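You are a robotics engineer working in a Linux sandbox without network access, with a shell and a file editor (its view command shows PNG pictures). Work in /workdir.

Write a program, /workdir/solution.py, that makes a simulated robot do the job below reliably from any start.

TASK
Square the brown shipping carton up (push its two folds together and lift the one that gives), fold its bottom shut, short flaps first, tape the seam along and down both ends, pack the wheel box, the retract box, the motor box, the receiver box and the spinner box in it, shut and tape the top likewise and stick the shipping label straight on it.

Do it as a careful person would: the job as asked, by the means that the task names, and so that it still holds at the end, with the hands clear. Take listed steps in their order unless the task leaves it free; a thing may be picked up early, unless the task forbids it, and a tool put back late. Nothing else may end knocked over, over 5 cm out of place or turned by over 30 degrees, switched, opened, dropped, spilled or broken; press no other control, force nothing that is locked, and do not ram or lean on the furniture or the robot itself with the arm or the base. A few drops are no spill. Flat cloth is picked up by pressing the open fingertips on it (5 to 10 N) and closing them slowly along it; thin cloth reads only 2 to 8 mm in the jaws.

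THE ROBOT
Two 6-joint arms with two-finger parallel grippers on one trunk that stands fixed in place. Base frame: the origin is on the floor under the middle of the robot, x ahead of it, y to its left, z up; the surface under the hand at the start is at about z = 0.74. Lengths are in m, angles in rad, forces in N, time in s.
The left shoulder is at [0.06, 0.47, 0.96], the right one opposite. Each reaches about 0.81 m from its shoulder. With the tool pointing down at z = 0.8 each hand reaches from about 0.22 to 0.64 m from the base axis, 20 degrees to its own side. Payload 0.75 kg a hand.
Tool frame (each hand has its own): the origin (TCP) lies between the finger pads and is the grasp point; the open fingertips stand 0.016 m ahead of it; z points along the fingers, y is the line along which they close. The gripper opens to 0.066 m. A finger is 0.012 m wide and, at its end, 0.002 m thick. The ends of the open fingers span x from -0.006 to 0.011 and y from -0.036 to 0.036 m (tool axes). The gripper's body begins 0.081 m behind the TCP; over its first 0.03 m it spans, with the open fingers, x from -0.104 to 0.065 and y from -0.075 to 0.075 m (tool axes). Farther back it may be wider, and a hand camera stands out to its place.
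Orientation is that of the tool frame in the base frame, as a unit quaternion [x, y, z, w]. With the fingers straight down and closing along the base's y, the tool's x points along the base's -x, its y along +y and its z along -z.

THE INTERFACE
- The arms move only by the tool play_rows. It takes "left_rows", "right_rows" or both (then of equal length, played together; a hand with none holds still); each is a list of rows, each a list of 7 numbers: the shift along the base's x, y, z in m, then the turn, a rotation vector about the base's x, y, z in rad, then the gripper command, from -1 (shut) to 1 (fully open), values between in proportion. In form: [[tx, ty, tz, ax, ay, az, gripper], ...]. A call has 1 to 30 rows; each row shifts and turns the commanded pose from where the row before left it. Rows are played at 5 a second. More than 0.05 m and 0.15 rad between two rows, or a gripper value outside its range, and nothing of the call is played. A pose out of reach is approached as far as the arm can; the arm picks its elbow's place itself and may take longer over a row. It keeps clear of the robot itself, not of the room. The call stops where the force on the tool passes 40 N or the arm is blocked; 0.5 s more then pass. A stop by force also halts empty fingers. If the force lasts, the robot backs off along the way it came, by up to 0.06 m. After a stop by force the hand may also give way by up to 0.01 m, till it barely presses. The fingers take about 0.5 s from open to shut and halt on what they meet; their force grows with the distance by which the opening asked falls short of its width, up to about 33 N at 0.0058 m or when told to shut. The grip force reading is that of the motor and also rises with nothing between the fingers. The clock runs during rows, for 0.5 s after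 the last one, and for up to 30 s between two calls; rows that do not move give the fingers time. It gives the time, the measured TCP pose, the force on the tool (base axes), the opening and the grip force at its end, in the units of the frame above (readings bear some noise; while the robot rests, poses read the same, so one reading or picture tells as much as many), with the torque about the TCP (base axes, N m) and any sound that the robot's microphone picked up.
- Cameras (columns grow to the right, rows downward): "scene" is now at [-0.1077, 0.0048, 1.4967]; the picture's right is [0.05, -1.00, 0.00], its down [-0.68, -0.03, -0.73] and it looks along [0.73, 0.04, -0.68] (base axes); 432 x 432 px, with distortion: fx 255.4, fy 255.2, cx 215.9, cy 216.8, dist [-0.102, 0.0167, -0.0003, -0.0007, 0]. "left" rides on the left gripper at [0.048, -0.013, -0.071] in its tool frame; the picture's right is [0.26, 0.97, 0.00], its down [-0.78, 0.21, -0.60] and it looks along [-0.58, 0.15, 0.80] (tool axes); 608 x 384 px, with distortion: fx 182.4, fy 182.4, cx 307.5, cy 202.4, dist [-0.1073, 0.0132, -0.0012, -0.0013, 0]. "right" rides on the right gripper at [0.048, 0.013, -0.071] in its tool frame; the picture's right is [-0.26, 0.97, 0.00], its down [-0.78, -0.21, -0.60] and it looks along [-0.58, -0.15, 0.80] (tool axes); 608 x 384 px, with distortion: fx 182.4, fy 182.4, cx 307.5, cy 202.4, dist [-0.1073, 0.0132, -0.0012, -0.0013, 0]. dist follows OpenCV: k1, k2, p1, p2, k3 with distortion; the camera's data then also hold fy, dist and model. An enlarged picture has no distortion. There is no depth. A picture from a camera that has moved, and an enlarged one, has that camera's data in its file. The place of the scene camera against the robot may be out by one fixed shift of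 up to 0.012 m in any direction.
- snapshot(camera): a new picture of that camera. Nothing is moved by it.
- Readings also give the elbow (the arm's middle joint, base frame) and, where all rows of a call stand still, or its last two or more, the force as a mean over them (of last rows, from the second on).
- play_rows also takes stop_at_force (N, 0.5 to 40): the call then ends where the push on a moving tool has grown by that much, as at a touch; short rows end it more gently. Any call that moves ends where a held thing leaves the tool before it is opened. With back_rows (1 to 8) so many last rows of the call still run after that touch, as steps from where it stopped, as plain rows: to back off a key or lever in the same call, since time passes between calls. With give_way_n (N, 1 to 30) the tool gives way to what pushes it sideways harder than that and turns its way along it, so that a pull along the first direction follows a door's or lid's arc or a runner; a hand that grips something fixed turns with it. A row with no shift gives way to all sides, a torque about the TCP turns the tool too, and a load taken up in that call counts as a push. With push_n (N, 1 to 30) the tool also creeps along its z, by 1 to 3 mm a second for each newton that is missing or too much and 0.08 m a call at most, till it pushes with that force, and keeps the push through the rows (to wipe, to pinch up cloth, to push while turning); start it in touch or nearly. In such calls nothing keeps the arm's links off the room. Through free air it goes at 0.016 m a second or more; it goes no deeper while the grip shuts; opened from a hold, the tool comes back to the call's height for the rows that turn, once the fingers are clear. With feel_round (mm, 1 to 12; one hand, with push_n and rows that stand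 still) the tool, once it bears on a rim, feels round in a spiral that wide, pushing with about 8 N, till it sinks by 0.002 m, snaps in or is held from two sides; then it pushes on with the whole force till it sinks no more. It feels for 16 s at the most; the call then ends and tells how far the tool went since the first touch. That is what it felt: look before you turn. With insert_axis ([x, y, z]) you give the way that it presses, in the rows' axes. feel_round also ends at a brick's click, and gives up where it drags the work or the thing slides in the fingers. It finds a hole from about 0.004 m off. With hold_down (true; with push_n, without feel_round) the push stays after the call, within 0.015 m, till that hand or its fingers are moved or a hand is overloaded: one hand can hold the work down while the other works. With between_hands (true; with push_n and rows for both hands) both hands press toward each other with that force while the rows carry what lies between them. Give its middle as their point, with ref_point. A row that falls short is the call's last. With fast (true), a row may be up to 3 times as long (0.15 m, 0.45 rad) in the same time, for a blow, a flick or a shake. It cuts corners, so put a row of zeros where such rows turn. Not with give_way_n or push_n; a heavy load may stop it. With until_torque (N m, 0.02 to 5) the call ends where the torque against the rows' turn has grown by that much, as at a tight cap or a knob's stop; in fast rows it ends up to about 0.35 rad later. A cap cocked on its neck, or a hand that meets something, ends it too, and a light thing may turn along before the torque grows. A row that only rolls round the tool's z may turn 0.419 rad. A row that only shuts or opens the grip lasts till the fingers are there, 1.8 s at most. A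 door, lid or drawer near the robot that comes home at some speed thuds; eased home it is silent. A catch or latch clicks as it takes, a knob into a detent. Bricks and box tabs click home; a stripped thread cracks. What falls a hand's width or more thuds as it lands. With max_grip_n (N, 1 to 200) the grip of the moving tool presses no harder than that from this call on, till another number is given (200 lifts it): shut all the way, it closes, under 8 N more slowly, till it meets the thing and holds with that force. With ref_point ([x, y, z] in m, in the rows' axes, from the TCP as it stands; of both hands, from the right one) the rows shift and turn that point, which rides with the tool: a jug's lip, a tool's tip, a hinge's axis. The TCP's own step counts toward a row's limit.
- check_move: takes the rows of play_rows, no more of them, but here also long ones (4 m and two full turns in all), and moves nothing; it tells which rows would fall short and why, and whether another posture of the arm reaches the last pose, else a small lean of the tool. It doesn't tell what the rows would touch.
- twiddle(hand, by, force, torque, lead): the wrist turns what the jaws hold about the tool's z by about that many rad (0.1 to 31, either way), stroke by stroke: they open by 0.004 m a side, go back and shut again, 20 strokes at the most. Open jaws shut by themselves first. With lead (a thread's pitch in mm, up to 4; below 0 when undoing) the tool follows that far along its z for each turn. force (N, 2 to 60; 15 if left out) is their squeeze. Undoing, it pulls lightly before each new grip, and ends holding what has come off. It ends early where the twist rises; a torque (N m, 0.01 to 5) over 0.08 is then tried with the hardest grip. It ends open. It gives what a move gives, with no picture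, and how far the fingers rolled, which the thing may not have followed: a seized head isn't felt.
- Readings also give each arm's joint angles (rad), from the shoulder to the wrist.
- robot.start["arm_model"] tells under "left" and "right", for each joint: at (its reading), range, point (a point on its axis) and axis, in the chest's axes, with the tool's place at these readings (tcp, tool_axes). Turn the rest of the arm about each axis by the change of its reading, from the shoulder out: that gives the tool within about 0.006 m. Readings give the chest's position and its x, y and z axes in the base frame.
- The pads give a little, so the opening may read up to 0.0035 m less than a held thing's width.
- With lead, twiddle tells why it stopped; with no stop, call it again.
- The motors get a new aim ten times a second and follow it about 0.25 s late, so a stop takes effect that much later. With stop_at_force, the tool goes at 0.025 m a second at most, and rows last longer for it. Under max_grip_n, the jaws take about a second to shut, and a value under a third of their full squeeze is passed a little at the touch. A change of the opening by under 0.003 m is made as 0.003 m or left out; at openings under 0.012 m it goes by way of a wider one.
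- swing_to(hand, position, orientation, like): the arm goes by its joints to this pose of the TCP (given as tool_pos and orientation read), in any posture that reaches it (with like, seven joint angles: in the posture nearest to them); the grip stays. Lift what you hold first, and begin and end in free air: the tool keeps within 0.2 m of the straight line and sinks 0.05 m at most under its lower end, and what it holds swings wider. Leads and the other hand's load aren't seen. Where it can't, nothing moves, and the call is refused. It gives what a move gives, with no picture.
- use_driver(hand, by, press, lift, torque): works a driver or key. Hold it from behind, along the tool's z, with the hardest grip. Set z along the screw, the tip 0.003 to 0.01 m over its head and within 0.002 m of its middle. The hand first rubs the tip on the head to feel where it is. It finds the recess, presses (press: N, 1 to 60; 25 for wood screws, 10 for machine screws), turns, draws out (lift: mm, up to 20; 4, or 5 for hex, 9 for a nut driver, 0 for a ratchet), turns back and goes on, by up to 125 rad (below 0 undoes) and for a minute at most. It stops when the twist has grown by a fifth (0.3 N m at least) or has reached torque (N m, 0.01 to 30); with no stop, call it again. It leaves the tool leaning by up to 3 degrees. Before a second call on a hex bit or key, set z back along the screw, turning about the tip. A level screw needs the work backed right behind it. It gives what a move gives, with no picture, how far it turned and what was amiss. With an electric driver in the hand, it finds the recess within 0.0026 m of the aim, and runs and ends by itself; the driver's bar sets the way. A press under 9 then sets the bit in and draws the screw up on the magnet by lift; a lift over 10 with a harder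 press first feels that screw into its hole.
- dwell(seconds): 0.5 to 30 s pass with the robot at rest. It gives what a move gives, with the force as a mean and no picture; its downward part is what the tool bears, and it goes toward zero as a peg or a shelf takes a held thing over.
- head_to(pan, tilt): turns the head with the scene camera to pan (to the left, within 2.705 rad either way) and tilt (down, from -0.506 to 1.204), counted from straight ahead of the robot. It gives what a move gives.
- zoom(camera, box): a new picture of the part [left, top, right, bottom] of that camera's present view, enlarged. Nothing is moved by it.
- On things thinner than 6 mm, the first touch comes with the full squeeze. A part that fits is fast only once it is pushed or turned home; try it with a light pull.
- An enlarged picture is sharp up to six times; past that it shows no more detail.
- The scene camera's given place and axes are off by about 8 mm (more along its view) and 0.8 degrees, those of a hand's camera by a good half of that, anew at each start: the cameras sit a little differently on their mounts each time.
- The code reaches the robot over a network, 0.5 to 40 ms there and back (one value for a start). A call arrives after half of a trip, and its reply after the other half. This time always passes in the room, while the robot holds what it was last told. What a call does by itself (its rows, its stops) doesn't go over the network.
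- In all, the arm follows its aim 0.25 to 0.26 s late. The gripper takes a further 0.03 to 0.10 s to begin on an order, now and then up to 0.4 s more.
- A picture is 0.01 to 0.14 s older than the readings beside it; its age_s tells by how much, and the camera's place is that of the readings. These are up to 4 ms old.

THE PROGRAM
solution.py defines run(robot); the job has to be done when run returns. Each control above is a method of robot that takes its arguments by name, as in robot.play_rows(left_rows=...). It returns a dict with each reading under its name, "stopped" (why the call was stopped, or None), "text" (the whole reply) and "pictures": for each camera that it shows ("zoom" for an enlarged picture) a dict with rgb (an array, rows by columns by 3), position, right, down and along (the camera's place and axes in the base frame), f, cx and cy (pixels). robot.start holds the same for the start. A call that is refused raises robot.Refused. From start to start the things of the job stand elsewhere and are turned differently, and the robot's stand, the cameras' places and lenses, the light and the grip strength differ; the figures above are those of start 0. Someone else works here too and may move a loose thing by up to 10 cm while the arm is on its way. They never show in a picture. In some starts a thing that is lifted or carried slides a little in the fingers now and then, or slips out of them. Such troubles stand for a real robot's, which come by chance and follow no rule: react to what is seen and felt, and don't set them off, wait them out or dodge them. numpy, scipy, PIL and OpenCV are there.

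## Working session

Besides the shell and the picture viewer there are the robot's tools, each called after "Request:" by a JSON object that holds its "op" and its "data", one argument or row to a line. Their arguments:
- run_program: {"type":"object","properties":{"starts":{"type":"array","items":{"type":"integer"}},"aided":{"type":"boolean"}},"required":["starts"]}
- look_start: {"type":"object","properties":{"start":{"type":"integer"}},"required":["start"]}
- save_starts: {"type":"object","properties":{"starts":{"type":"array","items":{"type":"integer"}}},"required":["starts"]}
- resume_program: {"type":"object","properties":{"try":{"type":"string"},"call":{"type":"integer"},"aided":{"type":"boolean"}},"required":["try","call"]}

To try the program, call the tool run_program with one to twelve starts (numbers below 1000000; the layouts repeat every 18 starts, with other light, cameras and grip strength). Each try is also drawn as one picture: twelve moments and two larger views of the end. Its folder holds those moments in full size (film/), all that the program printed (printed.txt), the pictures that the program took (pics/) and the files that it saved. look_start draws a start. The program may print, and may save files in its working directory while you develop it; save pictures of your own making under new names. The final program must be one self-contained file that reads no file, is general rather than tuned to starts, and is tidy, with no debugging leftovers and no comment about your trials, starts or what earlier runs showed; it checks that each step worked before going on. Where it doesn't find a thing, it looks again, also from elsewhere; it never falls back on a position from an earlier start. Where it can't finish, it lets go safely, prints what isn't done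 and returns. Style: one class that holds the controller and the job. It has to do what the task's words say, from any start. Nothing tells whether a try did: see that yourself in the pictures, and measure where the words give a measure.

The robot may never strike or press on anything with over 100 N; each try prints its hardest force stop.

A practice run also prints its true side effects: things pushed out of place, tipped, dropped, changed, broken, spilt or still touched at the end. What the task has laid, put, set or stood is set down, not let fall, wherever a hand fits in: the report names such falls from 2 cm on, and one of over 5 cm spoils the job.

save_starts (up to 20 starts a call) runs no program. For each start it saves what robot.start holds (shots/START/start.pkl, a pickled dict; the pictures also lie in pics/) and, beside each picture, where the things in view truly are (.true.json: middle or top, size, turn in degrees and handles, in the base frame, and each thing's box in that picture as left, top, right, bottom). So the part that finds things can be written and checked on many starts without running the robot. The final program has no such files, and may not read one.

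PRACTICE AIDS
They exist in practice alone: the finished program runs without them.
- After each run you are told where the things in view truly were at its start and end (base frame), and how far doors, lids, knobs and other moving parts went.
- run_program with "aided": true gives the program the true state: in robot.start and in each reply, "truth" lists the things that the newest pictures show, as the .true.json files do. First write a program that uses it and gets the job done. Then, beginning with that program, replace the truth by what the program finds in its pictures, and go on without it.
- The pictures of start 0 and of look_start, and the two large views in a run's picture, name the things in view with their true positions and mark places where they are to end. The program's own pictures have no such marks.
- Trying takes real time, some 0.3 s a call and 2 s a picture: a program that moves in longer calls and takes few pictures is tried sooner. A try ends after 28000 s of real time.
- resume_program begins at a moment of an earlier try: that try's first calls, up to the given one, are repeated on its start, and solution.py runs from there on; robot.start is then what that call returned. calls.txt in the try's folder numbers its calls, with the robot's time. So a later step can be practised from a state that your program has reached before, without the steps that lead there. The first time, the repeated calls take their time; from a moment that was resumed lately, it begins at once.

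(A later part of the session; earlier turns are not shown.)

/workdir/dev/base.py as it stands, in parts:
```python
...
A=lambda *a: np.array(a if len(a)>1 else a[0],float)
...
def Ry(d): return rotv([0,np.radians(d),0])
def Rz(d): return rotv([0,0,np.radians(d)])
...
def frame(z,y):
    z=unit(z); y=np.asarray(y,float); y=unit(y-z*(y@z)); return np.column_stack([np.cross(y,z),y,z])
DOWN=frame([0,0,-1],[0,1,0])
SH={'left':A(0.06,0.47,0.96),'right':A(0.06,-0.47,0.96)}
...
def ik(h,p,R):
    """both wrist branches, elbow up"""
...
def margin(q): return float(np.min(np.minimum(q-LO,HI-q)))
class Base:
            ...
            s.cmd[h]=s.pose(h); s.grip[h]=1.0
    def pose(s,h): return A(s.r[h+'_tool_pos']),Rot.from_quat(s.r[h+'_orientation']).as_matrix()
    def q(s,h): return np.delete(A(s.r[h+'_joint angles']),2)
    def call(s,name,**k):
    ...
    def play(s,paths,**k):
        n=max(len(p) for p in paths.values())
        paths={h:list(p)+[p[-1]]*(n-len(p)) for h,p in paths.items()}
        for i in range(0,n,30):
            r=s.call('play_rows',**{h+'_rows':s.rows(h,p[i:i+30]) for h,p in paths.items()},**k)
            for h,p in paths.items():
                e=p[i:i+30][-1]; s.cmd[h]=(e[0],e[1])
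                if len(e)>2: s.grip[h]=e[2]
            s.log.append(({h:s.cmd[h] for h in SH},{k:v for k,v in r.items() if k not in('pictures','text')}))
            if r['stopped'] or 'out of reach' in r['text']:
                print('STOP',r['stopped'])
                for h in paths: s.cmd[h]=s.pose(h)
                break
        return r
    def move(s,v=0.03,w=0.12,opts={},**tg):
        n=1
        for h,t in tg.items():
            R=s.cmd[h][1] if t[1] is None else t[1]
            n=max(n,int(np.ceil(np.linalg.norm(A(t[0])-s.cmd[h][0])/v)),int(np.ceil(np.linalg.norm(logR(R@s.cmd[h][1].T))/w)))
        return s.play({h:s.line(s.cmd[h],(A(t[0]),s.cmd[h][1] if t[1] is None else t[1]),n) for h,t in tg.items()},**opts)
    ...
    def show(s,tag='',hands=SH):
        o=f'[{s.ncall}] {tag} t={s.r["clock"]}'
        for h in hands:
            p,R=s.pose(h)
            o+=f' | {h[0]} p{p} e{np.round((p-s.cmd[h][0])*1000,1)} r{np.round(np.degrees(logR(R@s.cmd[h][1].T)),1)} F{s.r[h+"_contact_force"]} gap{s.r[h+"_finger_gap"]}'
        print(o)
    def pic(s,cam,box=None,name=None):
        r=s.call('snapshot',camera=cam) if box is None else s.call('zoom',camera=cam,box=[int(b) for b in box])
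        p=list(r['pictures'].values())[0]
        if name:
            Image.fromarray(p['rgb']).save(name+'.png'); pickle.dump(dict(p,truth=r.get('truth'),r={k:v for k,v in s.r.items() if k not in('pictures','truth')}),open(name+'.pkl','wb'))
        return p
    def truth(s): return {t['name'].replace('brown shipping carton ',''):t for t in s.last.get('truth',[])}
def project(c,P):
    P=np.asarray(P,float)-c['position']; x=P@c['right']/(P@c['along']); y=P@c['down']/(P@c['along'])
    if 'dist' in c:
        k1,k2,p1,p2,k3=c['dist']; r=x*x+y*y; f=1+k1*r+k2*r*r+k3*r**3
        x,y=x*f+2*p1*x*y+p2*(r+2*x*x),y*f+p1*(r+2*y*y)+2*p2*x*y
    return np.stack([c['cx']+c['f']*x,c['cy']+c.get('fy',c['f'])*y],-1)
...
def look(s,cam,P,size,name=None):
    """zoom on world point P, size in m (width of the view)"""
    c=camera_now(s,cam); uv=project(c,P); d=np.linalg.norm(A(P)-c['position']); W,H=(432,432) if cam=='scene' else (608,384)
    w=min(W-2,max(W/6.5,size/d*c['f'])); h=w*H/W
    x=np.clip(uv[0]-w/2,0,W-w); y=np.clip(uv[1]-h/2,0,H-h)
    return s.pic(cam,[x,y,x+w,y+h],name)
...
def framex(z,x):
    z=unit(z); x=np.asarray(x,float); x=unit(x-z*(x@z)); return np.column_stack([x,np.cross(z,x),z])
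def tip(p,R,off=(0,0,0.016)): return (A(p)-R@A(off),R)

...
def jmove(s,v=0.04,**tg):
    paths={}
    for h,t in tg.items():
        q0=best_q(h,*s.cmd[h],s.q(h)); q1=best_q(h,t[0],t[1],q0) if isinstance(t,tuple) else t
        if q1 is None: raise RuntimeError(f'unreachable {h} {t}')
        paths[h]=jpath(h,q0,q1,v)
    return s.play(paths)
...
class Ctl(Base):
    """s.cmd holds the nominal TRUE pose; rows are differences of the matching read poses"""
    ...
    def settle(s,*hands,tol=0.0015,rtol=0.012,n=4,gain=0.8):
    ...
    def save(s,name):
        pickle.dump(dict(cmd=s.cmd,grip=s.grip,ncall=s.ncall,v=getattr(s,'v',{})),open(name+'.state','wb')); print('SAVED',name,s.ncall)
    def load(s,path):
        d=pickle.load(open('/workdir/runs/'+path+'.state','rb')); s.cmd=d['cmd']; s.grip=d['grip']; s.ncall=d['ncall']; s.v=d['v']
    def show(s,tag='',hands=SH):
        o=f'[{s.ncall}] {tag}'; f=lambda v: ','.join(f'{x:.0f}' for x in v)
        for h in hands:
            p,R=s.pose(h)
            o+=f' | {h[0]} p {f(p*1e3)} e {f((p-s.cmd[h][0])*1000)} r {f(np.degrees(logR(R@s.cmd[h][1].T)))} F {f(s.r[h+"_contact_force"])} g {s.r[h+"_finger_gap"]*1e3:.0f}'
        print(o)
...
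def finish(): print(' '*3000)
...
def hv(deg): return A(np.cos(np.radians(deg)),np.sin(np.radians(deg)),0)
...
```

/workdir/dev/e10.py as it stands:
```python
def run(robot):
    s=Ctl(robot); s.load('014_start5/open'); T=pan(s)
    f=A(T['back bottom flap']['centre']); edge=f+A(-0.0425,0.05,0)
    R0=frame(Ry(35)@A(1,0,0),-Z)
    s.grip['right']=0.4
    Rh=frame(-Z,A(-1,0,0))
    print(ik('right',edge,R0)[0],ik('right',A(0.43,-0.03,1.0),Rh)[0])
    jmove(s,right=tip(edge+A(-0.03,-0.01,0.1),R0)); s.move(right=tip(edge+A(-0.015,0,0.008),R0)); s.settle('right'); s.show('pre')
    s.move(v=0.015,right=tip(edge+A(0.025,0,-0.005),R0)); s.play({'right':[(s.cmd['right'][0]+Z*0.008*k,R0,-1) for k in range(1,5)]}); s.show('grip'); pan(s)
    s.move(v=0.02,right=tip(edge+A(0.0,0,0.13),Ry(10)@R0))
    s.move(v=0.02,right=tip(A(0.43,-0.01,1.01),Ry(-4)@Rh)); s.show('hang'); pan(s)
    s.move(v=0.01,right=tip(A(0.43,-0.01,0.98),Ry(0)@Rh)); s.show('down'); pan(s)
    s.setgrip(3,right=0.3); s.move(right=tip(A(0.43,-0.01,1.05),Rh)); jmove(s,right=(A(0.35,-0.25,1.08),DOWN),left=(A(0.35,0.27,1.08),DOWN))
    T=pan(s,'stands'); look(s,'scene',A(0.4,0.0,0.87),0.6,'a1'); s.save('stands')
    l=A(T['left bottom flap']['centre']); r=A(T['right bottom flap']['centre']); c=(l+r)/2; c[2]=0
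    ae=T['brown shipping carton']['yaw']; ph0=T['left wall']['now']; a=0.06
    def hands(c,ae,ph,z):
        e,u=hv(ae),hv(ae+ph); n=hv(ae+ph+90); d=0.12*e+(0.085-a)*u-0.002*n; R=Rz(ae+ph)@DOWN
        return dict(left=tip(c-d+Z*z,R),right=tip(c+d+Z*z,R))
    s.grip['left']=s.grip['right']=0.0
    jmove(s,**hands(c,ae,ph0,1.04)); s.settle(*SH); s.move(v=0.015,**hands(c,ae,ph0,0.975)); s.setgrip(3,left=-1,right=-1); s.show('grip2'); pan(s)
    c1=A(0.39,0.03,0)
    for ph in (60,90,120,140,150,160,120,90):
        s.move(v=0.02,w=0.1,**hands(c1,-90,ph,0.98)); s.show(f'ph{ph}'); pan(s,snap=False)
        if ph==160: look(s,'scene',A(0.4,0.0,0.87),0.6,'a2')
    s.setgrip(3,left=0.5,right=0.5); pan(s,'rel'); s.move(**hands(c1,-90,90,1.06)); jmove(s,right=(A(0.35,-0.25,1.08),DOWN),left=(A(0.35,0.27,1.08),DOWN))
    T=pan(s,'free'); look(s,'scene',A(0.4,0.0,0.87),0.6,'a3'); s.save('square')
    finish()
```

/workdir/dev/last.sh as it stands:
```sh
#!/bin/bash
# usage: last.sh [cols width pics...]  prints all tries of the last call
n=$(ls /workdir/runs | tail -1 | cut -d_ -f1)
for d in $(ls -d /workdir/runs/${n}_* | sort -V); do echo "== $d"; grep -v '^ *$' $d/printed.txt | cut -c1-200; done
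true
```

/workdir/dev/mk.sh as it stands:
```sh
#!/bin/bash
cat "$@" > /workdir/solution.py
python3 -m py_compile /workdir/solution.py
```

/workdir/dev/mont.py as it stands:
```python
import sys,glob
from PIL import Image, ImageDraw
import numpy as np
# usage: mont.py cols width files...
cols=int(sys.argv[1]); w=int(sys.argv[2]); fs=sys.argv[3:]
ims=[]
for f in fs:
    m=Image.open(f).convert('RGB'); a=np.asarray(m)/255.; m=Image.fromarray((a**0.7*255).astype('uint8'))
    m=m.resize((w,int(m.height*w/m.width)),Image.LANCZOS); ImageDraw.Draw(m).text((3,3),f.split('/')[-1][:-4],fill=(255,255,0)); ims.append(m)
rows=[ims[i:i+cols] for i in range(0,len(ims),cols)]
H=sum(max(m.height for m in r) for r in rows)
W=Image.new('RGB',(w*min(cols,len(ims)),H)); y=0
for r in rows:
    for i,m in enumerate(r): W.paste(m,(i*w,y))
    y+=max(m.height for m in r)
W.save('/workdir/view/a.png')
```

Request:
{"op": "resume_program", "data": {
  "try": "014_start5",
  "call": 25,
  "aided": true
}}

```text
start 5: the program crashed; ended at 28 s after 1 calls; force stops 0; side effects: none; picture: runs/016_start5/film.png
truly, at the start (base frame, m): wheel box middle [0.549, -0.226, 0.755], turned 5.0 degrees; brown shipping carton inside top [0.39, 0.105, 0.828], turned -90.0 degrees; retract box middle [0.455, -0.412, 0.756], turned -5.0 degrees; motor box middle [0.296, -0.28, 0.76], turned 18.0 degrees; receiver box middle [0.636, -0.187, 0.752], turned 76.0 degrees; spinner box middle [0.356, -0.363, 0.761], turned -173.0 degrees; shipping label middle [0.52, 0.465, 0.815], turned -90.0 degrees; brown shipping carton left wall middle [0.435, 0.14, 0.749], turned to 2.0 degrees (shut 90.0, open 0.0); brown shipping carton left bottom flap middle [0.345, 0.14, 0.749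], turned to 0.0 degrees (shut 90.0, open 0.0); brown shipping carton front bottom flap middle [0.341, 0.105, 0.742], turned to 0.0 degrees (shut 90.0, open 0.0); brown shipping carton left top flap middle [0.525, 0.14, 0.749], turned to 0.0 degrees (shut 90.0, open 0.0); red tape gun middle [0.454, 0.33, 0.769], turned 0.0 degrees; brown shipping carton back bottom flap middle [0.341, -0.065, 0.752], turned to 0.0 degrees (shut 90.0, open 0.0); brown shipping carton back wall middle [0.435, -0.065, 0.752], turned to 178.0 degrees (shut 90.0, open 0.0); brown shipping carton back top flap middle [0.529, -0.065, 0.752], turned to 0.0 degrees (shut 90.0, open 0.0); label feeder middle [0.546, 0.465, 0.777], turned -90.0 degrees
truly, at the end (base frame, m): brown shipping carton middle [0.46, 0.03, 0.742], turned -90.0 degrees; wheel box middle [0.549, -0.226, 0.755], turned 5.0 degrees; brown shipping carton inside top [0.415, 0.03, 0.828], turned -90.0 degrees; retract box middle [0.455, -0.412, 0.756], turned -5.0 degrees; motor box middle [0.296, -0.28, 0.76], turned 18.0 degrees; spinner box middle [0.356, -0.363, 0.761], turned -173.0 degrees; shipping label middle [0.52, 0.465, 0.815], turned -90.0 degrees; red tape gun middle [0.449, 0.342, 0.769], turned -9.0 degrees; brown shipping carton right wall middle [0.46, -0.165, 0.784], turned to 29.8 degrees (shut 90.0, open 0.0); brown shipping carton back wall middle [0.46, -0.117, 0.83], turned to 150.2 degrees (shut 90.0, open 0.0); brown shipping carton right top flap middle [0.55, -0.164, 0.784], turned to -0.0 degrees (shut 90.0, open 0.0); brown shipping carton left wall middle [0.46, 0.077, 0.788], turned to 29.8 degrees (shut 90.0, open 0.0); brown shipping carton right bottom flap middle [0.37, -0.165, 0.784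], turned to -0.0 degrees (shut 90.0, open 0.0); brown shipping carton back top flap middle [0.554, -0.117, 0.83], turned to 0.0 degrees (shut 90.0, open 0.0); brown shipping carton back bottom flap middle [0.366, -0.117, 0.83], turned to 0.0 degrees (shut 90.0, open 0.0); brown shipping carton left top flap middle [0.55, 0.078, 0.788], turned to 0.0 degrees (shut 90.0, open 0.0)
truly, parts that move: brown shipping carton left wall turns from 90 (shut) to 0 (open) degrees: 2 at the start, 2 to 96.9 on the way, 29.8 at the end; brown shipping carton left bottom flap turns from 90 (shut) to 0 (open) degrees: 0 at the start, 0 to 0 on the way, 0 at the end; brown shipping carton front bottom flap turns from 90 (shut) to 0 (open) degrees: 0 at the start, 0 to 0 on the way, 0 at the end; brown shipping carton left top flap turns from 90 (shut) to 0 (open) degrees: 0 at the start, 0 to 0 on the way, 0 at the end; brown shipping carton back bottom flap turns from 90 (shut) to 0 (open) degrees: 0 at the start, 0 to 0 on the way, 0 at the end; brown shipping carton back wall turns from 90 (shut) to 0 (open) degrees: 178 at the start, 83.1 to 178 on the way, 150.2 at the end; brown shipping carton back top flap turns from 90 (shut) to 0 (open) degrees: 0 at the start, 0 to 0 on the way, 0 at the end; brown shipping carton right wall turns from 90 (shut) to 0 (open) degrees: 96.9 at the start, 29.8 to 96.9 on the way, 29.8 at the end
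   : kbf=0 ktf=0 kw=150(460,-117,830) lbf=0 ltf=0 lw=30(460,77,788) rbf=-0 rw=30(460,-165,784) fw(460,30,742) yaw -90.0 tilt 0
Traceback (most recent call last):
  File "solution.py", line 225, in run
    print(ik('right',edge,R0)[0],ik('right',A(0.43,-0.03,1.0),Rh)[0])
                                 ~~~~~~~~~~~~~~~~~~~~~~~~~~~~~~~~^^^
IndexError: list index out of range
```

```bash
cd /workdir; dev/last.sh; cd runs/016*; python3 ../../dev/mont.py 3 450 a[123].png
```

```text
== /workdir/runs/016_start5
   : kbf=0 ktf=0 kw=150(460,-117,830) lbf=0 ltf=0 lw=30(460,77,788) rbf=-0 rw=30(460,-165,784) fw(460,30,742) yaw -90.0 tilt 0
Traceback (most recent call last):
  File "solution.py", line 225, in run
    print(ik('right',edge,R0)[0],ik('right',A(0.43,-0.03,1.0),Rh)[0])
                                 ~~~~~~~~~~~~~~~~~~~~~~~~~~~~~~~~^^^
IndexError: list index out of rangeTraceback (most recent call last):
  File "/workdir/runs/016_start5/../../dev/mont.py", line 8, in <module>
    m=Image.open(f).convert('RGB'); a=np.asarray(m)/255.; m=Image.fromarray((a**0.7*255).astype('uint8'))
      ~~~~~~~~~~^^^
    fp = builtins.open(filename, "rb")
FileNotFoundError: [Errno 2] No such file or directory: 'a[123].png'
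```

View /workdir/view/a.png

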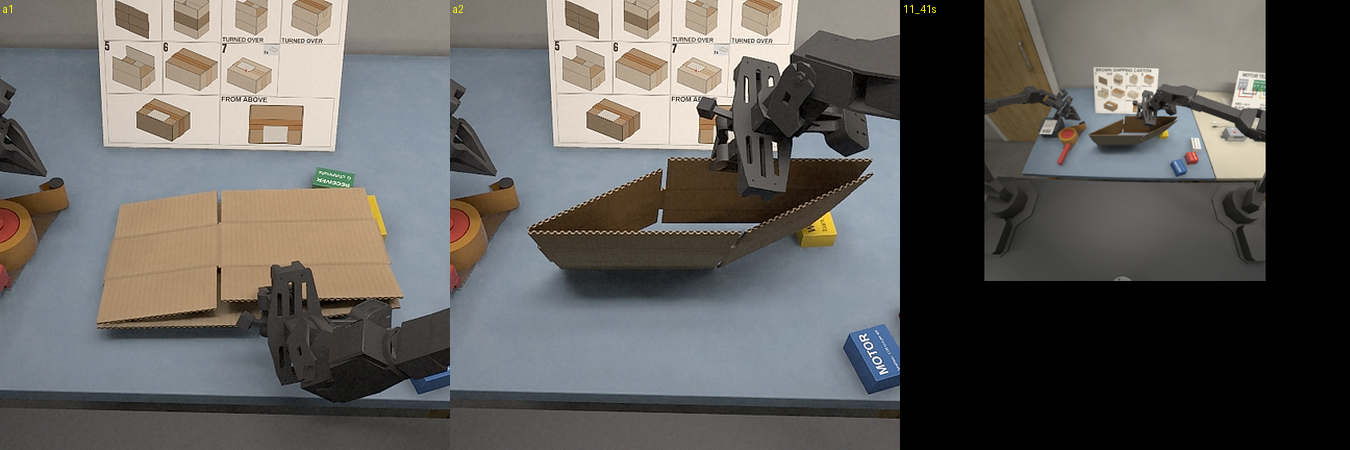

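```bash
cd /workdir/dev; python3 -c "import mujoco" 2>&1 | tail -1; cat > dry.py <<'E'
# kinematic dry run of solution.py: ideal tracking, static truth
import sys,runpy,pickle,numpy as np,os
from scipy.spatial.transform import Rotation as Rot
os.makedirs('/tmp/dry_start5',exist_ok=True); os.chdir('/tmp/dry_start5')
G=runpy.run_path('/workdir/solution.py'); ik,fk,margin=G['ik'],G['fk'],G['margin']
class Mock:
    Refused=RuntimeError
    def __init__(m,path):
        st=pickle.load(open('/workdir/shots/5/start.pkl','rb')); m.pics=st['pictures']; m.r={k:v for k,v in st.items()}
        if path: d=pickle.load(open('/workdir/runs/'+path+'.state','rb')); m.r.update(d.get('r',{}))
        m.start=dict(m.r); m.n=0; m.worst=(9,)
    def rep(m,**k): m.n+=1; return dict(m.r,text='',stopped=None,**k)
    def put(m,h,p,R,near=None):
        q=np.delete(m.r[h+'_joint angles'],2) if near is None else near; c=ik(h,p,R)
        if not c: print('DRY unreachable',m.n,h,p); return
        q2=min(c,key=lambda x:np.abs(x-q).sum())
        if margin(q2)<0.05 or (near is None and np.abs(q2-q).max()>0.7): print('DRY',m.n,h,'q',q.round(2),q2.round(2))
        m.r[h+'_joint angles']=list(np.insert(q2,2,0)); m.r[h+'_tool_pos']=list(p); m.r[h+'_orientation']=list(Rot.from_matrix(R).as_quat())
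    def play_rows(m,**k):
        for h in('left','right'):
            for r in k.get(h+'_rows',[]):
                if np.linalg.norm(r[:3])>0.05 or np.linalg.norm(r[3:6])>0.15: print('DRY long row',m.n,h,np.round(r,3))
                m.put(h,np.array(m.r[h+'_tool_pos'])+r[:3],Rot.from_rotvec(r[3:6]).as_matrix()@Rot.from_quat(m.r[h+'_orientation']).as_matrix())
                m.r[h+'_finger_gap']=max(0.004,(r[6]+1)*0.033)
        return m.rep()
    def swing_to(m,hand,position,orientation,like): m.put(hand,np.array(position),Rot.from_quat(orientation).as_matrix(),np.delete(like,2)); return m.rep()
    def snapshot(m,camera): return dict(m.rep(),pictures={camera:m.pics[camera]})
    def zoom(m,camera,box): return dict(m.rep(),pictures={'zoom':m.pics[camera]})
    def __getattr__(m,n): return lambda **k:m.rep()
import builtins; P=builtins.print
builtins.print=lambda *a,**k: P(*a,**k) if a and str(a[0]).startswith('DRY') else None
G['run'](Mock(sys.argv[1] if len(sys.argv)>1 else None)); P('dry ok')
E
python3 - <<'E'
s=open('base.py').read()
s=s.replace("pickle.dump(dict(cmd=s.cmd,grip=s.grip,ncall=s.ncall,v=getattr(s,'v',{}))","pickle.dump(dict(cmd=s.cmd,grip=s.grip,ncall=s.ncall,v=getattr(s,'v',{}),r=dict({k:v for k,v in s.r.items() if k not in('pictures','text')},truth=s.last.get('truth')))")
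open('base.py','w').write(s)
s=open('e10.py').read()
s=s.replace("R0=frame(Ry(35)@A(1,0,0),-Z)","R0=Ry(35)@frame(hv(25),-Z)").replace("Rh=frame(-Z,A(-1,0,0))","Rh=Ry(55)@R0")
open('e10.py','w').write(s)
E
./mk.sh base.py e10.py; python3 -c "
exec(open('base.py').read())
R0=Ry(35)@frame(hv(25),-Z); print(ik('right',A(0.32,-0.067,0.84),R0),ik('right',A(0.43,-0.02,1.02),Ry(55)@R0))
for c in ((0.39,0.15),): print(ik('left',A(*c,1.056),Rz(-60)@DOWN)[0])"
```

```text
[array([ 1.234 ,  0.4572,  2.1549, -2.0527,  0.6856,  1.307 ]), array([ 1.234 ,  0.4572,  2.1549,  1.0889, -0.6856, -1.8346])] [array([ 0.7792,  0.6143,  0.8548,  0.3121,  1.3659, -0.808 ]), array([ 0.7792,  0.6143,  0.8548, -2.8295, -1.3659,  2.3336])]
[ 0.77    0.3617  1.0871 -0.      1.6928 -0.2772]
```

Request:
{"op": "resume_program", "data": {
  "try": "014_start5",
  "call": 25,
  "aided": true
}}

```text
start 5: the program crashed; ended at 71 s after 39 calls; force stops 0; side effects: none; picture: runs/017_start5/film.png
truly, at the start (base frame, m): wheel box middle [0.549, -0.226, 0.755], turned 5.0 degrees; brown shipping carton inside top [0.39, 0.105, 0.828], turned -90.0 degrees; retract box middle [0.455, -0.412, 0.756], turned -5.0 degrees; motor box middle [0.296, -0.28, 0.76], turned 18.0 degrees; receiver box middle [0.636, -0.187, 0.752], turned 76.0 degrees; spinner box middle [0.356, -0.363, 0.761], turned -173.0 degrees; shipping label middle [0.52, 0.465, 0.815], turned -90.0 degrees; brown shipping carton left wall middle [0.435, 0.14, 0.749], turned to 2.0 degrees (shut 90.0, open 0.0); brown shipping carton left bottom flap middle [0.345, 0.14, 0.749], turned to 0.0 degrees (shut 90.0, open 0.0); brown shipping carton front bottom flap middle [0.341, 0.105, 0.742], turned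 to 0.0 degrees (shut 90.0, open 0.0); brown shipping carton left top flap middle [0.525, 0.14, 0.749], turned to 0.0 degrees (shut 90.0, open 0.0); red tape gun middle [0.454, 0.33, 0.769], turned 0.0 degrees; brown shipping carton back bottom flap middle [0.341, -0.065, 0.752], turned to 0.0 degrees (shut 90.0, open 0.0); brown shipping carton back wall middle [0.435, -0.065, 0.752], turned to 178.0 degrees (shut 90.0, open 0.0); brown shipping carton back top flap middle [0.529, -0.065, 0.752], turned to 0.0 degrees (shut 90.0, open 0.0); label feeder middle [0.546, 0.465, 0.777], turned -90.0 degrees
truly, at the end (base frame, m): brown shipping carton middle [0.295, 0.034, 0.876], turned -90.0 degrees; wheel box middle [0.549, -0.226, 0.755], turned 5.0 degrees; brown shipping carton inside top [0.382, 0.034, 0.921], turned -90.0 degrees; retract box middle [0.455, -0.412, 0.756], turned -5.0 degrees; motor box middle [0.296, -0.28, 0.76], turned 18.0 degrees; receiver box middle [0.636, -0.187, 0.752], turned 76.0 degrees; spinner box middle [0.356, -0.363, 0.761], turned -173.0 degrees; shipping label middle [0.52, 0.465, 0.815], turned -90.0 degrees; brown shipping carton left bottom flap middle [0.382, 0.156, 0.966], turned to 0.0 degrees (shut 90.0, open 0.0); brown shipping carton right bottom flap middle [0.382, -0.088, 0.966], turned to -0.5 degrees (shut 90.0, open 0.0); brown shipping carton right wall middle [0.382, -0.088, 0.876], turned to 89.7 degrees (shut 90.0, open 0.0); brown shipping carton left wall middle [0.382, 0.156, 0.876], turned to 89.7 degrees (shut 90.0, open 0.0); brown shipping carton front bottom flap middle [0.295, 0.034, 0.97], turned to -0.4 degrees (shut 90.0, open 0.0); brown shipping carton back bottom flap middle [0.471, 0.034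, 0.97], turned to -2.7 degrees (shut 90.0, open 0.0); brown shipping carton back wall middle [0.469, 0.034, 0.876], turned to 90.3 degrees (shut 90.0, open 0.0); brown shipping carton right top flap middle [0.382, -0.087, 0.787], turned to 1.1 degrees (shut 90.0, open 0.0)
truly, parts that move: brown shipping carton left wall turns from 90 (shut) to 0 (open) degrees: 2 at the start, 2 to 135 on the way, 89.7 at the end; brown shipping carton left bottom flap turns from 90 (shut) to 0 (open) degrees: 0 at the start, 0 to 3.5 on the way, 0 at the end; brown shipping carton front bottom flap turns from 90 (shut) to 0 (open) degrees: 0 at the start, -0.4 to 0 on the way, -0.4 at the end; brown shipping carton left top flap turns from 90 (shut) to 0 (open) degrees: 0 at the start, -1.6 to 0 on the way, -1.4 at the end; brown shipping carton back bottom flap turns from 90 (shut) to 0 (open) degrees: 0 at the start, -15.7 to 0 on the way, -2.7 at the end; brown shipping carton back wall turns from 90 (shut) to 0 (open) degrees: 178 at the start, 45 to 178 on the way, 90.3 at the end; brown shipping carton back top flap turns from 90 (shut) to 0 (open) degrees: 0 at the start, -1.7 to 0 on the way, -1.7 at the end; brown shipping carton right wall turns from 90 (shut) to 0 (open) degrees: 29.8 at the start, 12.2 to 135 on the way, 89.7 at the end
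135(381,148,893) rbf=-3 rtf=1 rw=135(385,-95,893) fw(321,-34,892) yaw -90.0 tilt 89
[58] ph150 | l p 360,123,1006 e -16,-7,10 r 2,1,-4 F -9,6,-4 g 4 | r p 408,-75,1006 e 4,-5,10 r -0,2,-3 F -5,-8,-4 g 5
   : kbf=-3 kw=45(445,85,893) fbf=-0 lbf=3 ltf=-1 lw=135(380,144,892) rbf=-2 rtf=1 rw=135(389,-98,893) fw(324,-39,891) yaw -88.0 tilt 89
[59] ph160 | l p 361,119,1005 e -18,-8,9 r 3,1,-6 F -10,4,-3 g 6 | r p 410,-76,1006 e 9,-9,10 r -1,2,-5 F 4,1,0 g 7
   : kbf=-3 kw=45(446,82,893) fbf=-0 lbf=4 ltf=-1 lw=135(381,141,891) rbf=-1 rtf=1 rw=135(393,-101,893) fw(328,-43,891) yaw -88.0 tilt 89
[61] ph120 | l p 360,137,998 e -7,-3,2 r 3,0,-0 F 6,-10,0 g 2 | r p 410,-77,994 e -3,3,-2 r -0,3,0 F 4,6,-2 g 2
   : kbf=-3 kw=61(458,72,880) fbf=-0 lbf=1 lw=119(382,152,883) rbf=-1 rtf=1 rw=119(382,-91,881) fw(306,-11,883) yaw -90.0 tilt 91
[62] ph90 | l p 360,150,999 e -5,-2,3 r 2,-1,0 F 6,-8,0 g 2 | r p 411,-90,994 e -4,2,-2 r 0,3,0 F 11,13,2 g 2
   : kbf=-3 kw=89(470,31,881) fbf=-0 lbf=1 lw=91(385,153,884) rbf=-1 rtf=1 rw=91(382,-91,881) fw(296,31,884) yaw -91.0 tilt 91
   rel: kbf=-3 kw=90(469,34,876) fbf=-0 lbf=0 lw=90(382,156,876) rbf=-0 rtf=1 rw=90(382,-88,876) fw(295,34,876) yaw -90.0 tilt 90
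Traceback (most recent call last):
  File "solution.py", line 244, in run
    s.setgrip(3,left=0.5,right=0.5); pan(s,'rel'); s.move(**hands(c1,-90,90,1.06)); jmove(s,right=(A(0.35,-0.25,1.08),DOWN),left=(A(0.35,0.27,1.08),DOWN))
                                                   ~~~~~~^^^^^^^^^^^^^^^^^^^^^^^^^
  File "solution.py", line 79, in move
    return s.play({h:s.line(s.cmd[h],(A(t[0]),s.cmd[h][1] if t[1] is None else t[1]),n) for h,t in tg.items()},**opts)
           ~~~~~~^^^^^^^^^^^^^^^^^^^^^^^^^^^^^^^^^^^^^^^^^^^^^^^^^^^^^^^^^^^^^^^^^^^^^^^^^^^^^^^^^^^^^^^^^^^^^^^^^^^^^
  File "solution.py", line 64, in play
    r=s.call('play_rows',**{h+'_rows':s.rows(h,p[i:i+30]) for h,p in paths.items()},**k)
                                      ~~~~~~^^^^^^^^^^^^^
  File "solution.py", line 171, in rows
    if q2 is None: raise RuntimeError(f'unreachable {h} {e[0]} z{e[1][:,2]} {ik(h,e[0],e[1])}')
                   ^^^^^^^^^^^^^^^^^^^^^^^^^^^^^^^^^^^^^^^^^^^^^^^^^^^^^^^^^^^^^^^^^^^^^^^^^^^^
RuntimeError: unreachable right [ 0.415 -0.092  1.076] z[ 0.  0. -1.] []
```

```bash
cd /workdir; dev/last.sh; cd runs/017*; python3 ../../dev/mont.py 3 450 a[123].png
```

```text
== /workdir/runs/017_start5
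   : kbf=0 ktf=0 kw=150(460,-117,830) ltf=0 lw=30(460,77,788) rbf=-0 rtf=-0 rw=30(460,-165,784) fw(460,30,742) yaw -90.0 tilt 0
[ 1.2242  0.4899  2.1478 -2.0912  0.6936  1.3459] [ 0.7654  0.5747  0.9899  0.3238  1.2795 -0.8523]
  <30 play_rows> right hand out of reach, approached as far as the arm can: row 1 (row 1: the arm would meet the robot's body; short by 0.004 m and 0.017 rad)
  <31 play_rows> right hand out of reach, approached as far as the arm can: row 1 (row 1: the arm would meet the robot's body; short by 0.004 m and 0.017 rad)
  <32 play_rows> right hand out of reach, approached as far as the arm can: row 1 (row 1: the arm would meet the robot's body; short by 0.004 m and 0.017 rad)
[32] pre | l p 462,245,945 e 3,-4,-9 r -0,1,0 F 3,-1,-4 g 0 | r p 301,-76,846 e 4,-2,0 r -0,0,0 F -1,-3,4 g 46
[34] grip | l p 462,245,946 e 3,-4,-9 r -0,1,0 F 2,-1,-4 g 0 | r p 341,-75,859 e 4,-2,-7 r -1,0,1 F 0,3,-5 g 4
   : kbf=-16 kw=168(454,-123,812) fbf=0 lbf=0 lw=12(459,80,792) rbf=-0 rw=12(448,-161,791) fw(452,42,771) yaw -92.0 tilt 13
[37] hang | l p 462,245,946 e 3,-4,-8 r -0,1,0 F 3,-1,-2 g 0 | r p 435,-17,1020 e 6,0,-5 r -1,0,-0 F -7,-8,-3 g 3
   : kbf=-7 kw=158(451,-65,898) fbf=0 lbf=0 ltf=-1 lw=22(423,134,883) rbf=-0 rw=22(416,-107,892) fw(388,93,878) yaw -91.0 tilt 78
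[39] down | l p 462,245,946 e 3,-4,-8 r -0,1,0 F 2,-1,-2 g 0 | r p 443,-20,1002 e 13,-3,7 r 0,-1,-1 F -1,-4,7 g 2
   : kbf=-0 kw=160(443,-64,876) fbf=0 lbf=0 ltf=-2 lw=20(416,137,876) rbf=-0 rw=20(411,-104,876) fw(383,97,876) yaw -90.0 tilt 90
   stands: kbf=-3 kw=151(470,-54,876) fbf=0 lbf=0 ltf=-1 lw=29(431,142,876) rbf=-0 rtf=1 rw=29(425,-100,876) fw(386,96,876) yaw -91.0 tilt 90
SAVED stands 46
[52] grip2 | l p 417,166,991 e -2,2,0 r 0,-0,1 F 9,-7,1 g 2 | r p 433,-124,992 e -2,-2,1 r -0,0,-0 F 11,10,1 g 2
   : kbf=-3 kw=150(469,-54,878) fbf=-0 lbf=0 ltf=-1 lw=30(433,142,877) rbf=1 rtf=1 rw=30(421,-100,878) fw(385,96,877) yaw -92.0 tilt 89
[54] ph60 | l p 364,163,998 e -5,-1,2 r 1,-0,-1 F 7,-9,1 g 2 | r p 411,-106,995 e 0,-2,-1 r 0,1,-1 F 9,10,-1 g 2
   : kbf=-3 kw=121(462,-15,882) fbf=-0 lbf=-0 ltf=-1 lw=59(389,151,883) rbf=0 rtf=1 rw=59(386,-92,882) fw(313,74,883) yaw -90.0 tilt 90
[55] ph90 | l p 356,150,1006 e -9,-2,10 r 1,-1,-1 F -6,5,-3 g 2 | r p 413,-95,1007 e -2,-3,11 r 1,1,-1 F -2,-2,-1 g 3
   : kbf=-3 kw=92(472,25,893) fbf=-0 lbf=0 ltf=-1 lw=88(385,150,891) rbf=-3 rtf=1 rw=88(385,-94,893) fw(298,31,891) yaw -90.0 tilt 89
[56] ph120 | l p 358,137,1006 e -10,-3,10 r 2,-0,-2 F -5,3,-3 g 2 | r p 410,-79,1007 e -3,0,11 r 1,2,-1 F -8,-9,-5 g 3
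   : kbf=-3 kw=62(462,68,893) fbf=-0 lbf=1 ltf=-1 lw=118(385,150,892) rbf=-3 rtf=1 rw=118(384,-93,893) fw(307,-11,891) yaw -90.0 tilt 89
[57] ph140 | l p 360,127,1007 e -13,-6,11 r 2,0,-3 F -7,4,-3 g 2 | r p 405,-73,1006 e -2,-1,10 r 0,2,-2 F -8,-8,-5 g 3
   : kbf=-3 kw=45(444,87,894) fbf=-0 lbf=1 ltf=-1 lw=135(381,148,893) rbf=-3 rtf=1 rw=135(385,-95,893) fw(321,-34,892) yaw -90.0 tilt 89
[58] ph150 | l p 360,123,1006 e -16,-7,10 r 2,1,-4 F -9,6,-4 g 4 | r p 408,-75,1006 e 4,-5,10 r -0,2,-3 F -5,-8,-4 g 5
   : kbf=-3 kw=45(445,85,893) fbf=-0 lbf=3 ltf=-1 lw=135(380,144,892) rbf=-2 rtf=1 rw=135(389,-98,893) fw(324,-39,891) yaw -88.0 tilt 89
[59] ph160 | l p 361,119,1005 e -18,-8,9 r 3,1,-6 F -10,4,-3 g 6 | r p 410,-76,1006 e 9,-9,10 r -1,2,-5 F 4,1,0 g 7
   : kbf=-3 kw=45(446,82,893) fbf=-0 lbf=4 ltf=-1 lw=135(381,141,891) rbf=-1 rtf=1 rw=135(393,-101,893) fw(328,-43,891) yaw -88.0 tilt 89
[61] ph120 | l p 360,137,998 e -7,-3,2 r 3,0,-0 F 6,-10,0 g 2 | r p 410,-77,994 e -3,3,-2 r -0,3,0 F 4,6,-2 g 2
   : kbf=-3 kw=61(458,72,880) fbf=-0 lbf=1 lw=119(382,152,883) rbf=-1 rtf=1 rw=119(382,-91,881) fw(306,-11,883) yaw -90.0 tilt 91
[62] ph90 | l p 360,150,999 e -5,-2,3 r 2,-1,0 F 6,-8,0 g 2 | r p 411,-90,994 e -4,2,-2 r 0,3,0 F 11,13,2 g 2
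   : kbf=-3 kw=89(470,31,881) fbf=-0 lbf=1 lw=91(385,153,884) rbf=-1 rtf=1 rw=91(382,-91,881) fw(296,31,884) yaw -91.0 tilt 91
   rel: kbf=-3 kw=90(469,34,876) fbf=-0 lbf=0 lw=90(382,156,876) rbf=-0 rtf=1 rw=90(382,-88,876) fw(295,34,876) yaw -90.0 tilt 90
Traceback (most recent call last):
  File "solution.py", line 244, in run
    s.setgrip(3,left=0.5,right=0.5); pan(s,'rel'); s.move(**hands(c1,-90,90,1.06)); jmove(s,right=(A(0.35,-0.25,1.08),DOWN),left=(A(0.35,0.27,1.08),DOWN))
                                                   ~~~~~~^^^^^^^^^^^^^^^^^^^^^^^^^
  File "solution.py", line 79, in move
    return s.play({h:s.line(s.cmd[h],(A(t[0]),s.cmd[h][1] if t[1] is None else t[1]),n) for h,t in tg.items()},**opts)
           ~~~~~~^^^^^^^^^^^^^^^^^^^^^^^^^^^^^^^^^^^^^^^^^^^^^^^^^^^^^^^^^^^^^^^^^^^^^^^^^^^^^^^^^^^^^^^^^^^^^^^^^^^^^
  File "solution.py", line 64, in play
    r=s.call('play_rows',**{h+'_rows':s.rows(h,p[i:i+30]) for h,p in paths.items()},**k)
                                      ~~~~~~^^^^^^^^^^^^^
  File "solution.py", line 171, in rows
    if q2 is None: raise RuntimeError(f'unreachable {h} {e[0]} z{e[1][:,2]} {ik(h,e[0],e[1])}')
                   ^^^^^^^^^^^^^^^^^^^^^^^^^^^^^^^^^^^^^^^^^^^^^^^^^^^^^^^^^^^^^^^^^^^^^^^^^^^^
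RuntimeError: unreachable right [ 0.415 -0.092  1.076] z[ 0.  0. -1.] []
```

View /workdir/view/a.png

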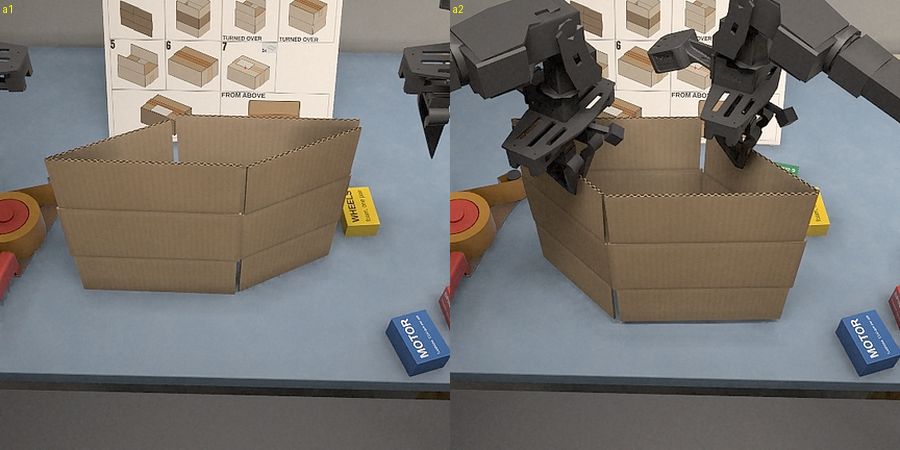

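```bash
cd /workdir/dev; cat >> base.py <<'E'
def run(robot):
    import traceback
    try: main(robot)
    except Exception: print(('DRY ' if 'dry' in os.getcwd() else '')+traceback.format_exc()[-700:])
    finish()
def flaps(s,tag='',snap=False):
    if snap: s.pic('scene')
    T=s.truth(); o='   '+tag+':'
    for k,t in sorted(T.items()):
        if 'now' in t and ('flap' in k or k=='left wall'): o+=' '+''.join(w[0] if w!='back' else 'k' for w in k.split())+f"={t['now']:.0f}"
    k='inside'
    if k in T: o+=' in('+','.join(f'{x*1e3:.0f}' for x in T[k]['top'])+f") yaw {T[k]['yaw']}"
    print(o); return T
E
sed -n 60,64p ../runs/017_start5/calls.txt; cat > e11.py <<'E'
def main(robot):
    s=Ctl(robot); s.grip['left']=s.grip['right']=0.5; s.ncall=63
    c=A(0.382,0.034,0); zh=0.9227; e={'left':hv(90),'right':hv(-90)}
    def short(al,r=0.06,off=0.012,t=20):
        o={}
        for h in SH:
            a=np.radians(al); R=framex(-Z*np.cos(np.radians(t))-e[h]*np.sin(np.radians(t)),-e[h])
            p=c+e[h]*(0.12-r*np.sin(a)+off*np.cos(a))+Z*(zh+r*np.cos(a)+off*np.sin(a))
            o[h]=tip(p,R,(0.008,0,0.016))
        return o
    s.move(**{h:(s.cmd[h][0]+Z*0.045,None) for h in SH}); s.grip['left']=s.grip['right']=-1
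    jmove(s,**short(0,0.12,0.025)); s.move(**short(0,0.06,0.02)); s.settle(*SH); s.show('pre'); flaps(s,'0',True); s.save('pre_short')
    def arc(a0,a1,**k):
        n=max(1,int(abs(a1-a0)/10)); P=[short(a,**k) for a in np.linspace(a0,a1,n+1)[1:]]
        s.play({h:[p[h] for p in P] for h in SH})
    arc(0,45,off=0.004); s.show('45'); flaps(s); arc(45,0,off=0.01); flaps(s,'rel')
    for top in (90,110,135):
        arc(0 if top==90 else 30,top,off=0.004); s.show(top); flaps(s,'',True)
        if top==135: look(s,'scene',A(0.4,0.0,0.87),0.6,'a1')
        arc(top,30,off=0.015); flaps(s,'rel')
    s.move(**short(0,0.13,0.02)); flaps(s,'free',True); look(s,'scene',A(0.4,0.0,0.87),0.6,'a2'); s.save('short')
E
./mk.sh base.py e11.py; python3 dry.py
```

```text
60 65.6 s zoom
61 67.6 s play_rows
62 69.3 s play_rows
63 70.8 s play_rows
64 70.8 s snapshot
dry ok
```

Request:
{"op": "resume_program", "data": {
  "try": "017_start5",
  "call": 63,
  "aided": true
}}

```text
start 5: the program ran to its end; ended at 96 s after 23 calls; force stops 0; side effects: none; picture: runs/018_start5/film.png
truly, at the start (base frame, m): wheel box middle [0.549, -0.226, 0.755], turned 5.0 degrees; brown shipping carton inside top [0.39, 0.105, 0.828], turned -90.0 degrees; retract box middle [0.455, -0.412, 0.756], turned -5.0 degrees; motor box middle [0.296, -0.28, 0.76], turned 18.0 degrees; receiver box middle [0.636, -0.187, 0.752], turned 76.0 degrees; spinner box middle [0.356, -0.363, 0.761], turned -173.0 degrees; shipping label middle [0.52, 0.465, 0.815], turned -90.0 degrees; brown shipping carton left wall middle [0.435, 0.14, 0.749], turned to 2.0 degrees (shut 90.0, open 0.0); brown shipping carton left bottom flap middle [0.345, 0.14, 0.749], turned to 0.0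 degrees (shut 90.0, open 0.0); brown shipping carton front bottom flap middle [0.341, 0.105, 0.742], turned to 0.0 degrees (shut 90.0, open 0.0); brown shipping carton left top flap middle [0.525, 0.14, 0.749], turned to 0.0 degrees (shut 90.0, open 0.0); red tape gun middle [0.454, 0.33, 0.769], turned 0.0 degrees; brown shipping carton back bottom flap middle [0.341, -0.065, 0.752], turned to 0.0 degrees (shut 90.0, open 0.0); brown shipping carton back wall middle [0.435, -0.065, 0.752], turned to 178.0 degrees (shut 90.0, open 0.0); brown shipping carton back top flap middle [0.529, -0.065, 0.752], turned to 0.0 degrees (shut 90.0, open 0.0); label feeder middle [0.546, 0.465, 0.777], turned -90.0 degrees
truly, at the end (base frame, m): brown shipping carton middle [0.293, 0.037, 0.876], turned -90.0 degrees; wheel box middle [0.549, -0.226, 0.755], turned 5.0 degrees; brown shipping carton inside top [0.379, 0.038, 0.921], turned -90.0 degrees; retract box middle [0.455, -0.412, 0.756], turned -5.0 degrees; motor box middle [0.296, -0.28, 0.76], turned 18.0 degrees; receiver box middle [0.636, -0.187, 0.752], turned 76.0 degrees; spinner box middle [0.356, -0.363, 0.761], turned -173.0 degrees; shipping label middle [0.52, 0.465, 0.815], turned -90.0 degrees; brown shipping carton left bottom flap middle [0.378, 0.116, 0.938], turned to 69.8 degrees (shut 90.0, open 0.0); brown shipping carton right bottom flap middle [0.381, -0.047, 0.939], turned to 68.1 degrees (shut 90.0, open 0.0); brown shipping carton left wall middle [0.379, 0.157, 0.876], turned to 88.0 degrees (shut 90.0, open 0.0); brown shipping carton right wall middle [0.38, -0.087, 0.876], turned to 88.0 degrees (shut 90.0, open 0.0); brown shipping carton front bottom flap middle [0.292, 0.037, 0.97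], turned to -0.4 degrees (shut 90.0, open 0.0); brown shipping carton back bottom flap middle [0.468, 0.033, 0.97], turned to -2.8 degrees (shut 90.0, open 0.0); brown shipping carton back wall middle [0.466, 0.033, 0.876], turned to 92.0 degrees (shut 90.0, open 0.0); brown shipping carton left top flap middle [0.379, 0.158, 0.787], turned to -1.3 degrees (shut 90.0, open 0.0)
truly, parts that move: brown shipping carton left wall turns from 90 (shut) to 0 (open) degrees: 2 at the start, 2 to 135 on the way, 88 at the end; brown shipping carton left bottom flap turns from 90 (shut) to 0 (open) degrees: 0 at the start, 0 to 136.1 on the way, 69.8 at the end; brown shipping carton front bottom flap turns from 90 (shut) to 0 (open) degrees: 0 at the start, -0.4 to 0 on the way, -0.4 at the end; brown shipping carton left top flap turns from 90 (shut) to 0 (open) degrees: 0 at the start, -1.6 to 0 on the way, -1.3 at the end; brown shipping carton back bottom flap turns from 90 (shut) to 0 (open) degrees: 0 at the start, -15.7 to 0 on the way, -2.8 at the end; brown shipping carton back wall turns from 90 (shut) to 0 (open) degrees: 178 at the start, 45 to 178 on the way, 92 at the end; brown shipping carton back top flap turns from 90 (shut) to 0 (open) degrees: 0 at the start, -1.7 to 0 on the way, -1.3 at the end; brown shipping carton right wall turns from 90 (shut) to 0 (open) degrees: 29.8 at the start, 12.2 to 135 on the way, 88 at the end
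```

```bash
cd /workdir; dev/last.sh; cd runs/018*; python3 ../../dev/mont.py 3 450 a[123].png
```

```text
== /workdir/runs/018_start5
[69] pre | l p 383,187,994 e 1,0,-1 r -0,0,0 F 1,-0,2 g 0 | r p 381,-118,996 e -1,1,1 r 0,-0,-0 F -1,-1,0 g 0
   0: kbf=-3 fbf=-0 lbf=0 ltf=-1 lw=90 rbf=-0 in(382,34,921) yaw -90.0
SAVED pre_short 70
[71] 45 | l p 391,141,976 e 9,14,-4 r 1,0,2 F -4,10,1 g 0 | r p 391,-72,982 e 9,-13,2 r -0,-0,-1 F -5,-10,1 g 0
   : kbf=-3 fbf=-0 lbf=36 ltf=-1 lw=90 rbf=32 in(381,34,921) yaw -90.0
   rel: kbf=-3 fbf=-0 lbf=15 ltf=-1 lw=88 rbf=13 in(378,35,921) yaw -90.0
[73] 90 | l p 389,113,942 e 7,6,3 r -0,-0,1 F 1,3,7 g 0 | r p 391,-45,948 e 9,-6,9 r 1,-1,-1 F 2,-4,6 g 0
   : kbf=-3 fbf=-0 lbf=89 ltf=-1 lw=89 rbf=80 in(383,34,921) yaw -90.0
   rel: kbf=-3 fbf=-0 lbf=44 ltf=-1 lw=89 rbf=39 in(376,35,921) yaw -90.0
[76] 110 | l p 387,110,922 e 5,1,3 r -0,-0,0 F 1,1,7 g 0 | r p 386,-43,928 e 4,-2,10 r 1,-1,-1 F 1,-0,6 g 0
   : kbf=-3 fbf=-0 lbf=113 ltf=-1 lw=89 rbf=105 in(381,34,921) yaw -90.0
   rel: kbf=-3 fbf=-0 lbf=57 ltf=-1 lw=88 rbf=52 in(376,36,921) yaw -90.0
[79] 135 | l p 378,116,898 e -4,-6,3 r -1,0,-1 F -0,-2,5 g 0 | r p 377,-48,902 e -5,6,6 r 1,-1,0 F 2,4,4 g 0
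   : kbf=-3 fbf=-0 lbf=136 ltf=-1 lw=88 rbf=133 rtf=1 in(380,36,921) yaw -90.0
   rel: kbf=-3 fbf=-0 lbf=70 ltf=-1 lw=88 rbf=68 in(379,38,921) yaw -90.0
   free: kbf=-3 fbf=-0 lbf=70 ltf=-1 lw=88 rbf=68 in(379,38,921) yaw -90.0
SAVED short 86
```

View /workdir/view/a.png

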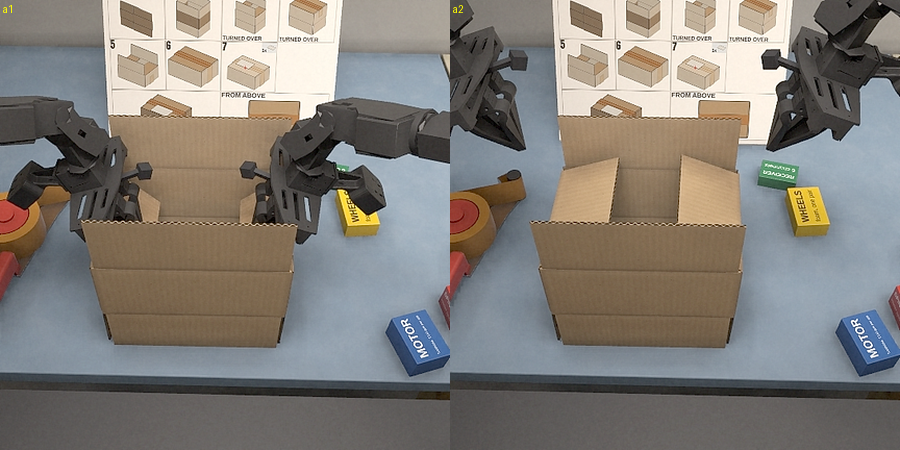

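```bash
cd /workdir; cat > /tmp/t.py <<'E'
exec(open('/workdir/dev/base.py').read())
tiles=[]
for n in range(18):
    st=pickle.load(open(f'shots/{n}/start.pkl','rb')); c=st['pictures']['scene']
    X,Y=np.meshgrid(np.arange(0.9,0.0,-0.004),np.arange(0.65,-0.6,-0.004),indexing='ij')
    uv=project(c,np.stack([X,Y,0*X+0.74],-1)).astype(np.float32); im=cv2.remap(c['rgb'],uv[...,0],uv[...,1],1)
    for x in (0.2,0.3): im[int((0.9-x)/0.004),::4]=(255,255,0)
    tiles.append(im)
Image.fromarray(np.vstack([np.hstack(tiles[i:i+6]) for i in (0,6,12)])).save('view/a.png')
# taping reach
for cx,cy in ((0.38,0.04),(0.40,0.06)):
  for psi in (30,45,60):
    d=hv(psi); W=np.cross(Z,d); c=A(cx,cy,0); out=''
    for top in (0.929,0.843):
        for s_,dz,th in ((-0.136,-0.05,100),(-0.1,0.012,85),(0.12,0.012,70),(0.136,-0.05,55),(0.136,-0.05,35)):
            hd=d*np.cos(np.radians(th))+Z*np.sin(np.radians(th)); R=framex(-W,hd)
            p=c+d*s_+Z*(top+dz)+hd*0.19+R[:,1]*0.0335; q=ik('left',p,R); w=np.linalg.norm(p-R[:,2]*0.2-SH['left'])
            out+=f' {w:.2f}'+(str(q[0][3:].round(1)) if q and top>0.9 else '')
    print(cx,cy,psi,out)
E
python3 /tmp/t.py
```

```text
0.38 0.04 30  0.37[-2.5  0.7 -0.6] 0.38[-2.8  0.5 -0.3] 0.43[2.1 0.7 1.3] 0.44[2.1 0.9 1.4] 0.47[2.1 0.9 1.8] 0.36 0.35 0.41 0.43 0.47
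0.38 0.04 45  0.44[-2.1  0.9 -1. ] 0.42[-2.1  0.6 -0.8] 0.38[2.6 0.5 0.8] 0.37[2.5 0.8 1.1] 0.39[2.4 0.9 1.5] 0.43 0.39 0.35 0.36 0.38
0.38 0.04 60  0.52[-1.8  1.  -1.3] 0.47[-1.8  0.9 -1.1] 0.34[-2.7  0.5 -0. ] 0.31[3.1 0.7 0.6] 0.30[2.9 0.9 1.1] 0.51 0.45 0.31 0.29 0.30
0.4 0.06 30  0.36[-2.6  0.7 -0.6] 0.37[-2.9  0.4 -0.1] 0.44[2.  0.7 1.3] 0.46[2.1 0.9 1.5] 0.49[2.  1.  1.9] 0.34 0.34 0.41 0.45 0.49
0.4 0.06 45  0.43[-2.2  0.8 -0.9] 0.41[-2.2  0.6 -0.7] 0.39[2.5 0.5 0.9] 0.38[2.4 0.8 1.1] 0.40[2.3 0.9 1.5] 0.42 0.38 0.36 0.37 0.40
0.4 0.06 60  0.50[-1.9  1.  -1.2] 0.46[-1.9  0.8 -1. ] 0.35[-2.9  0.5  0.1] 0.32[3.  0.7 0.7] 0.32[2.8 0.9 1.2] 0.49 0.43 0.31 0.30 0.31
```

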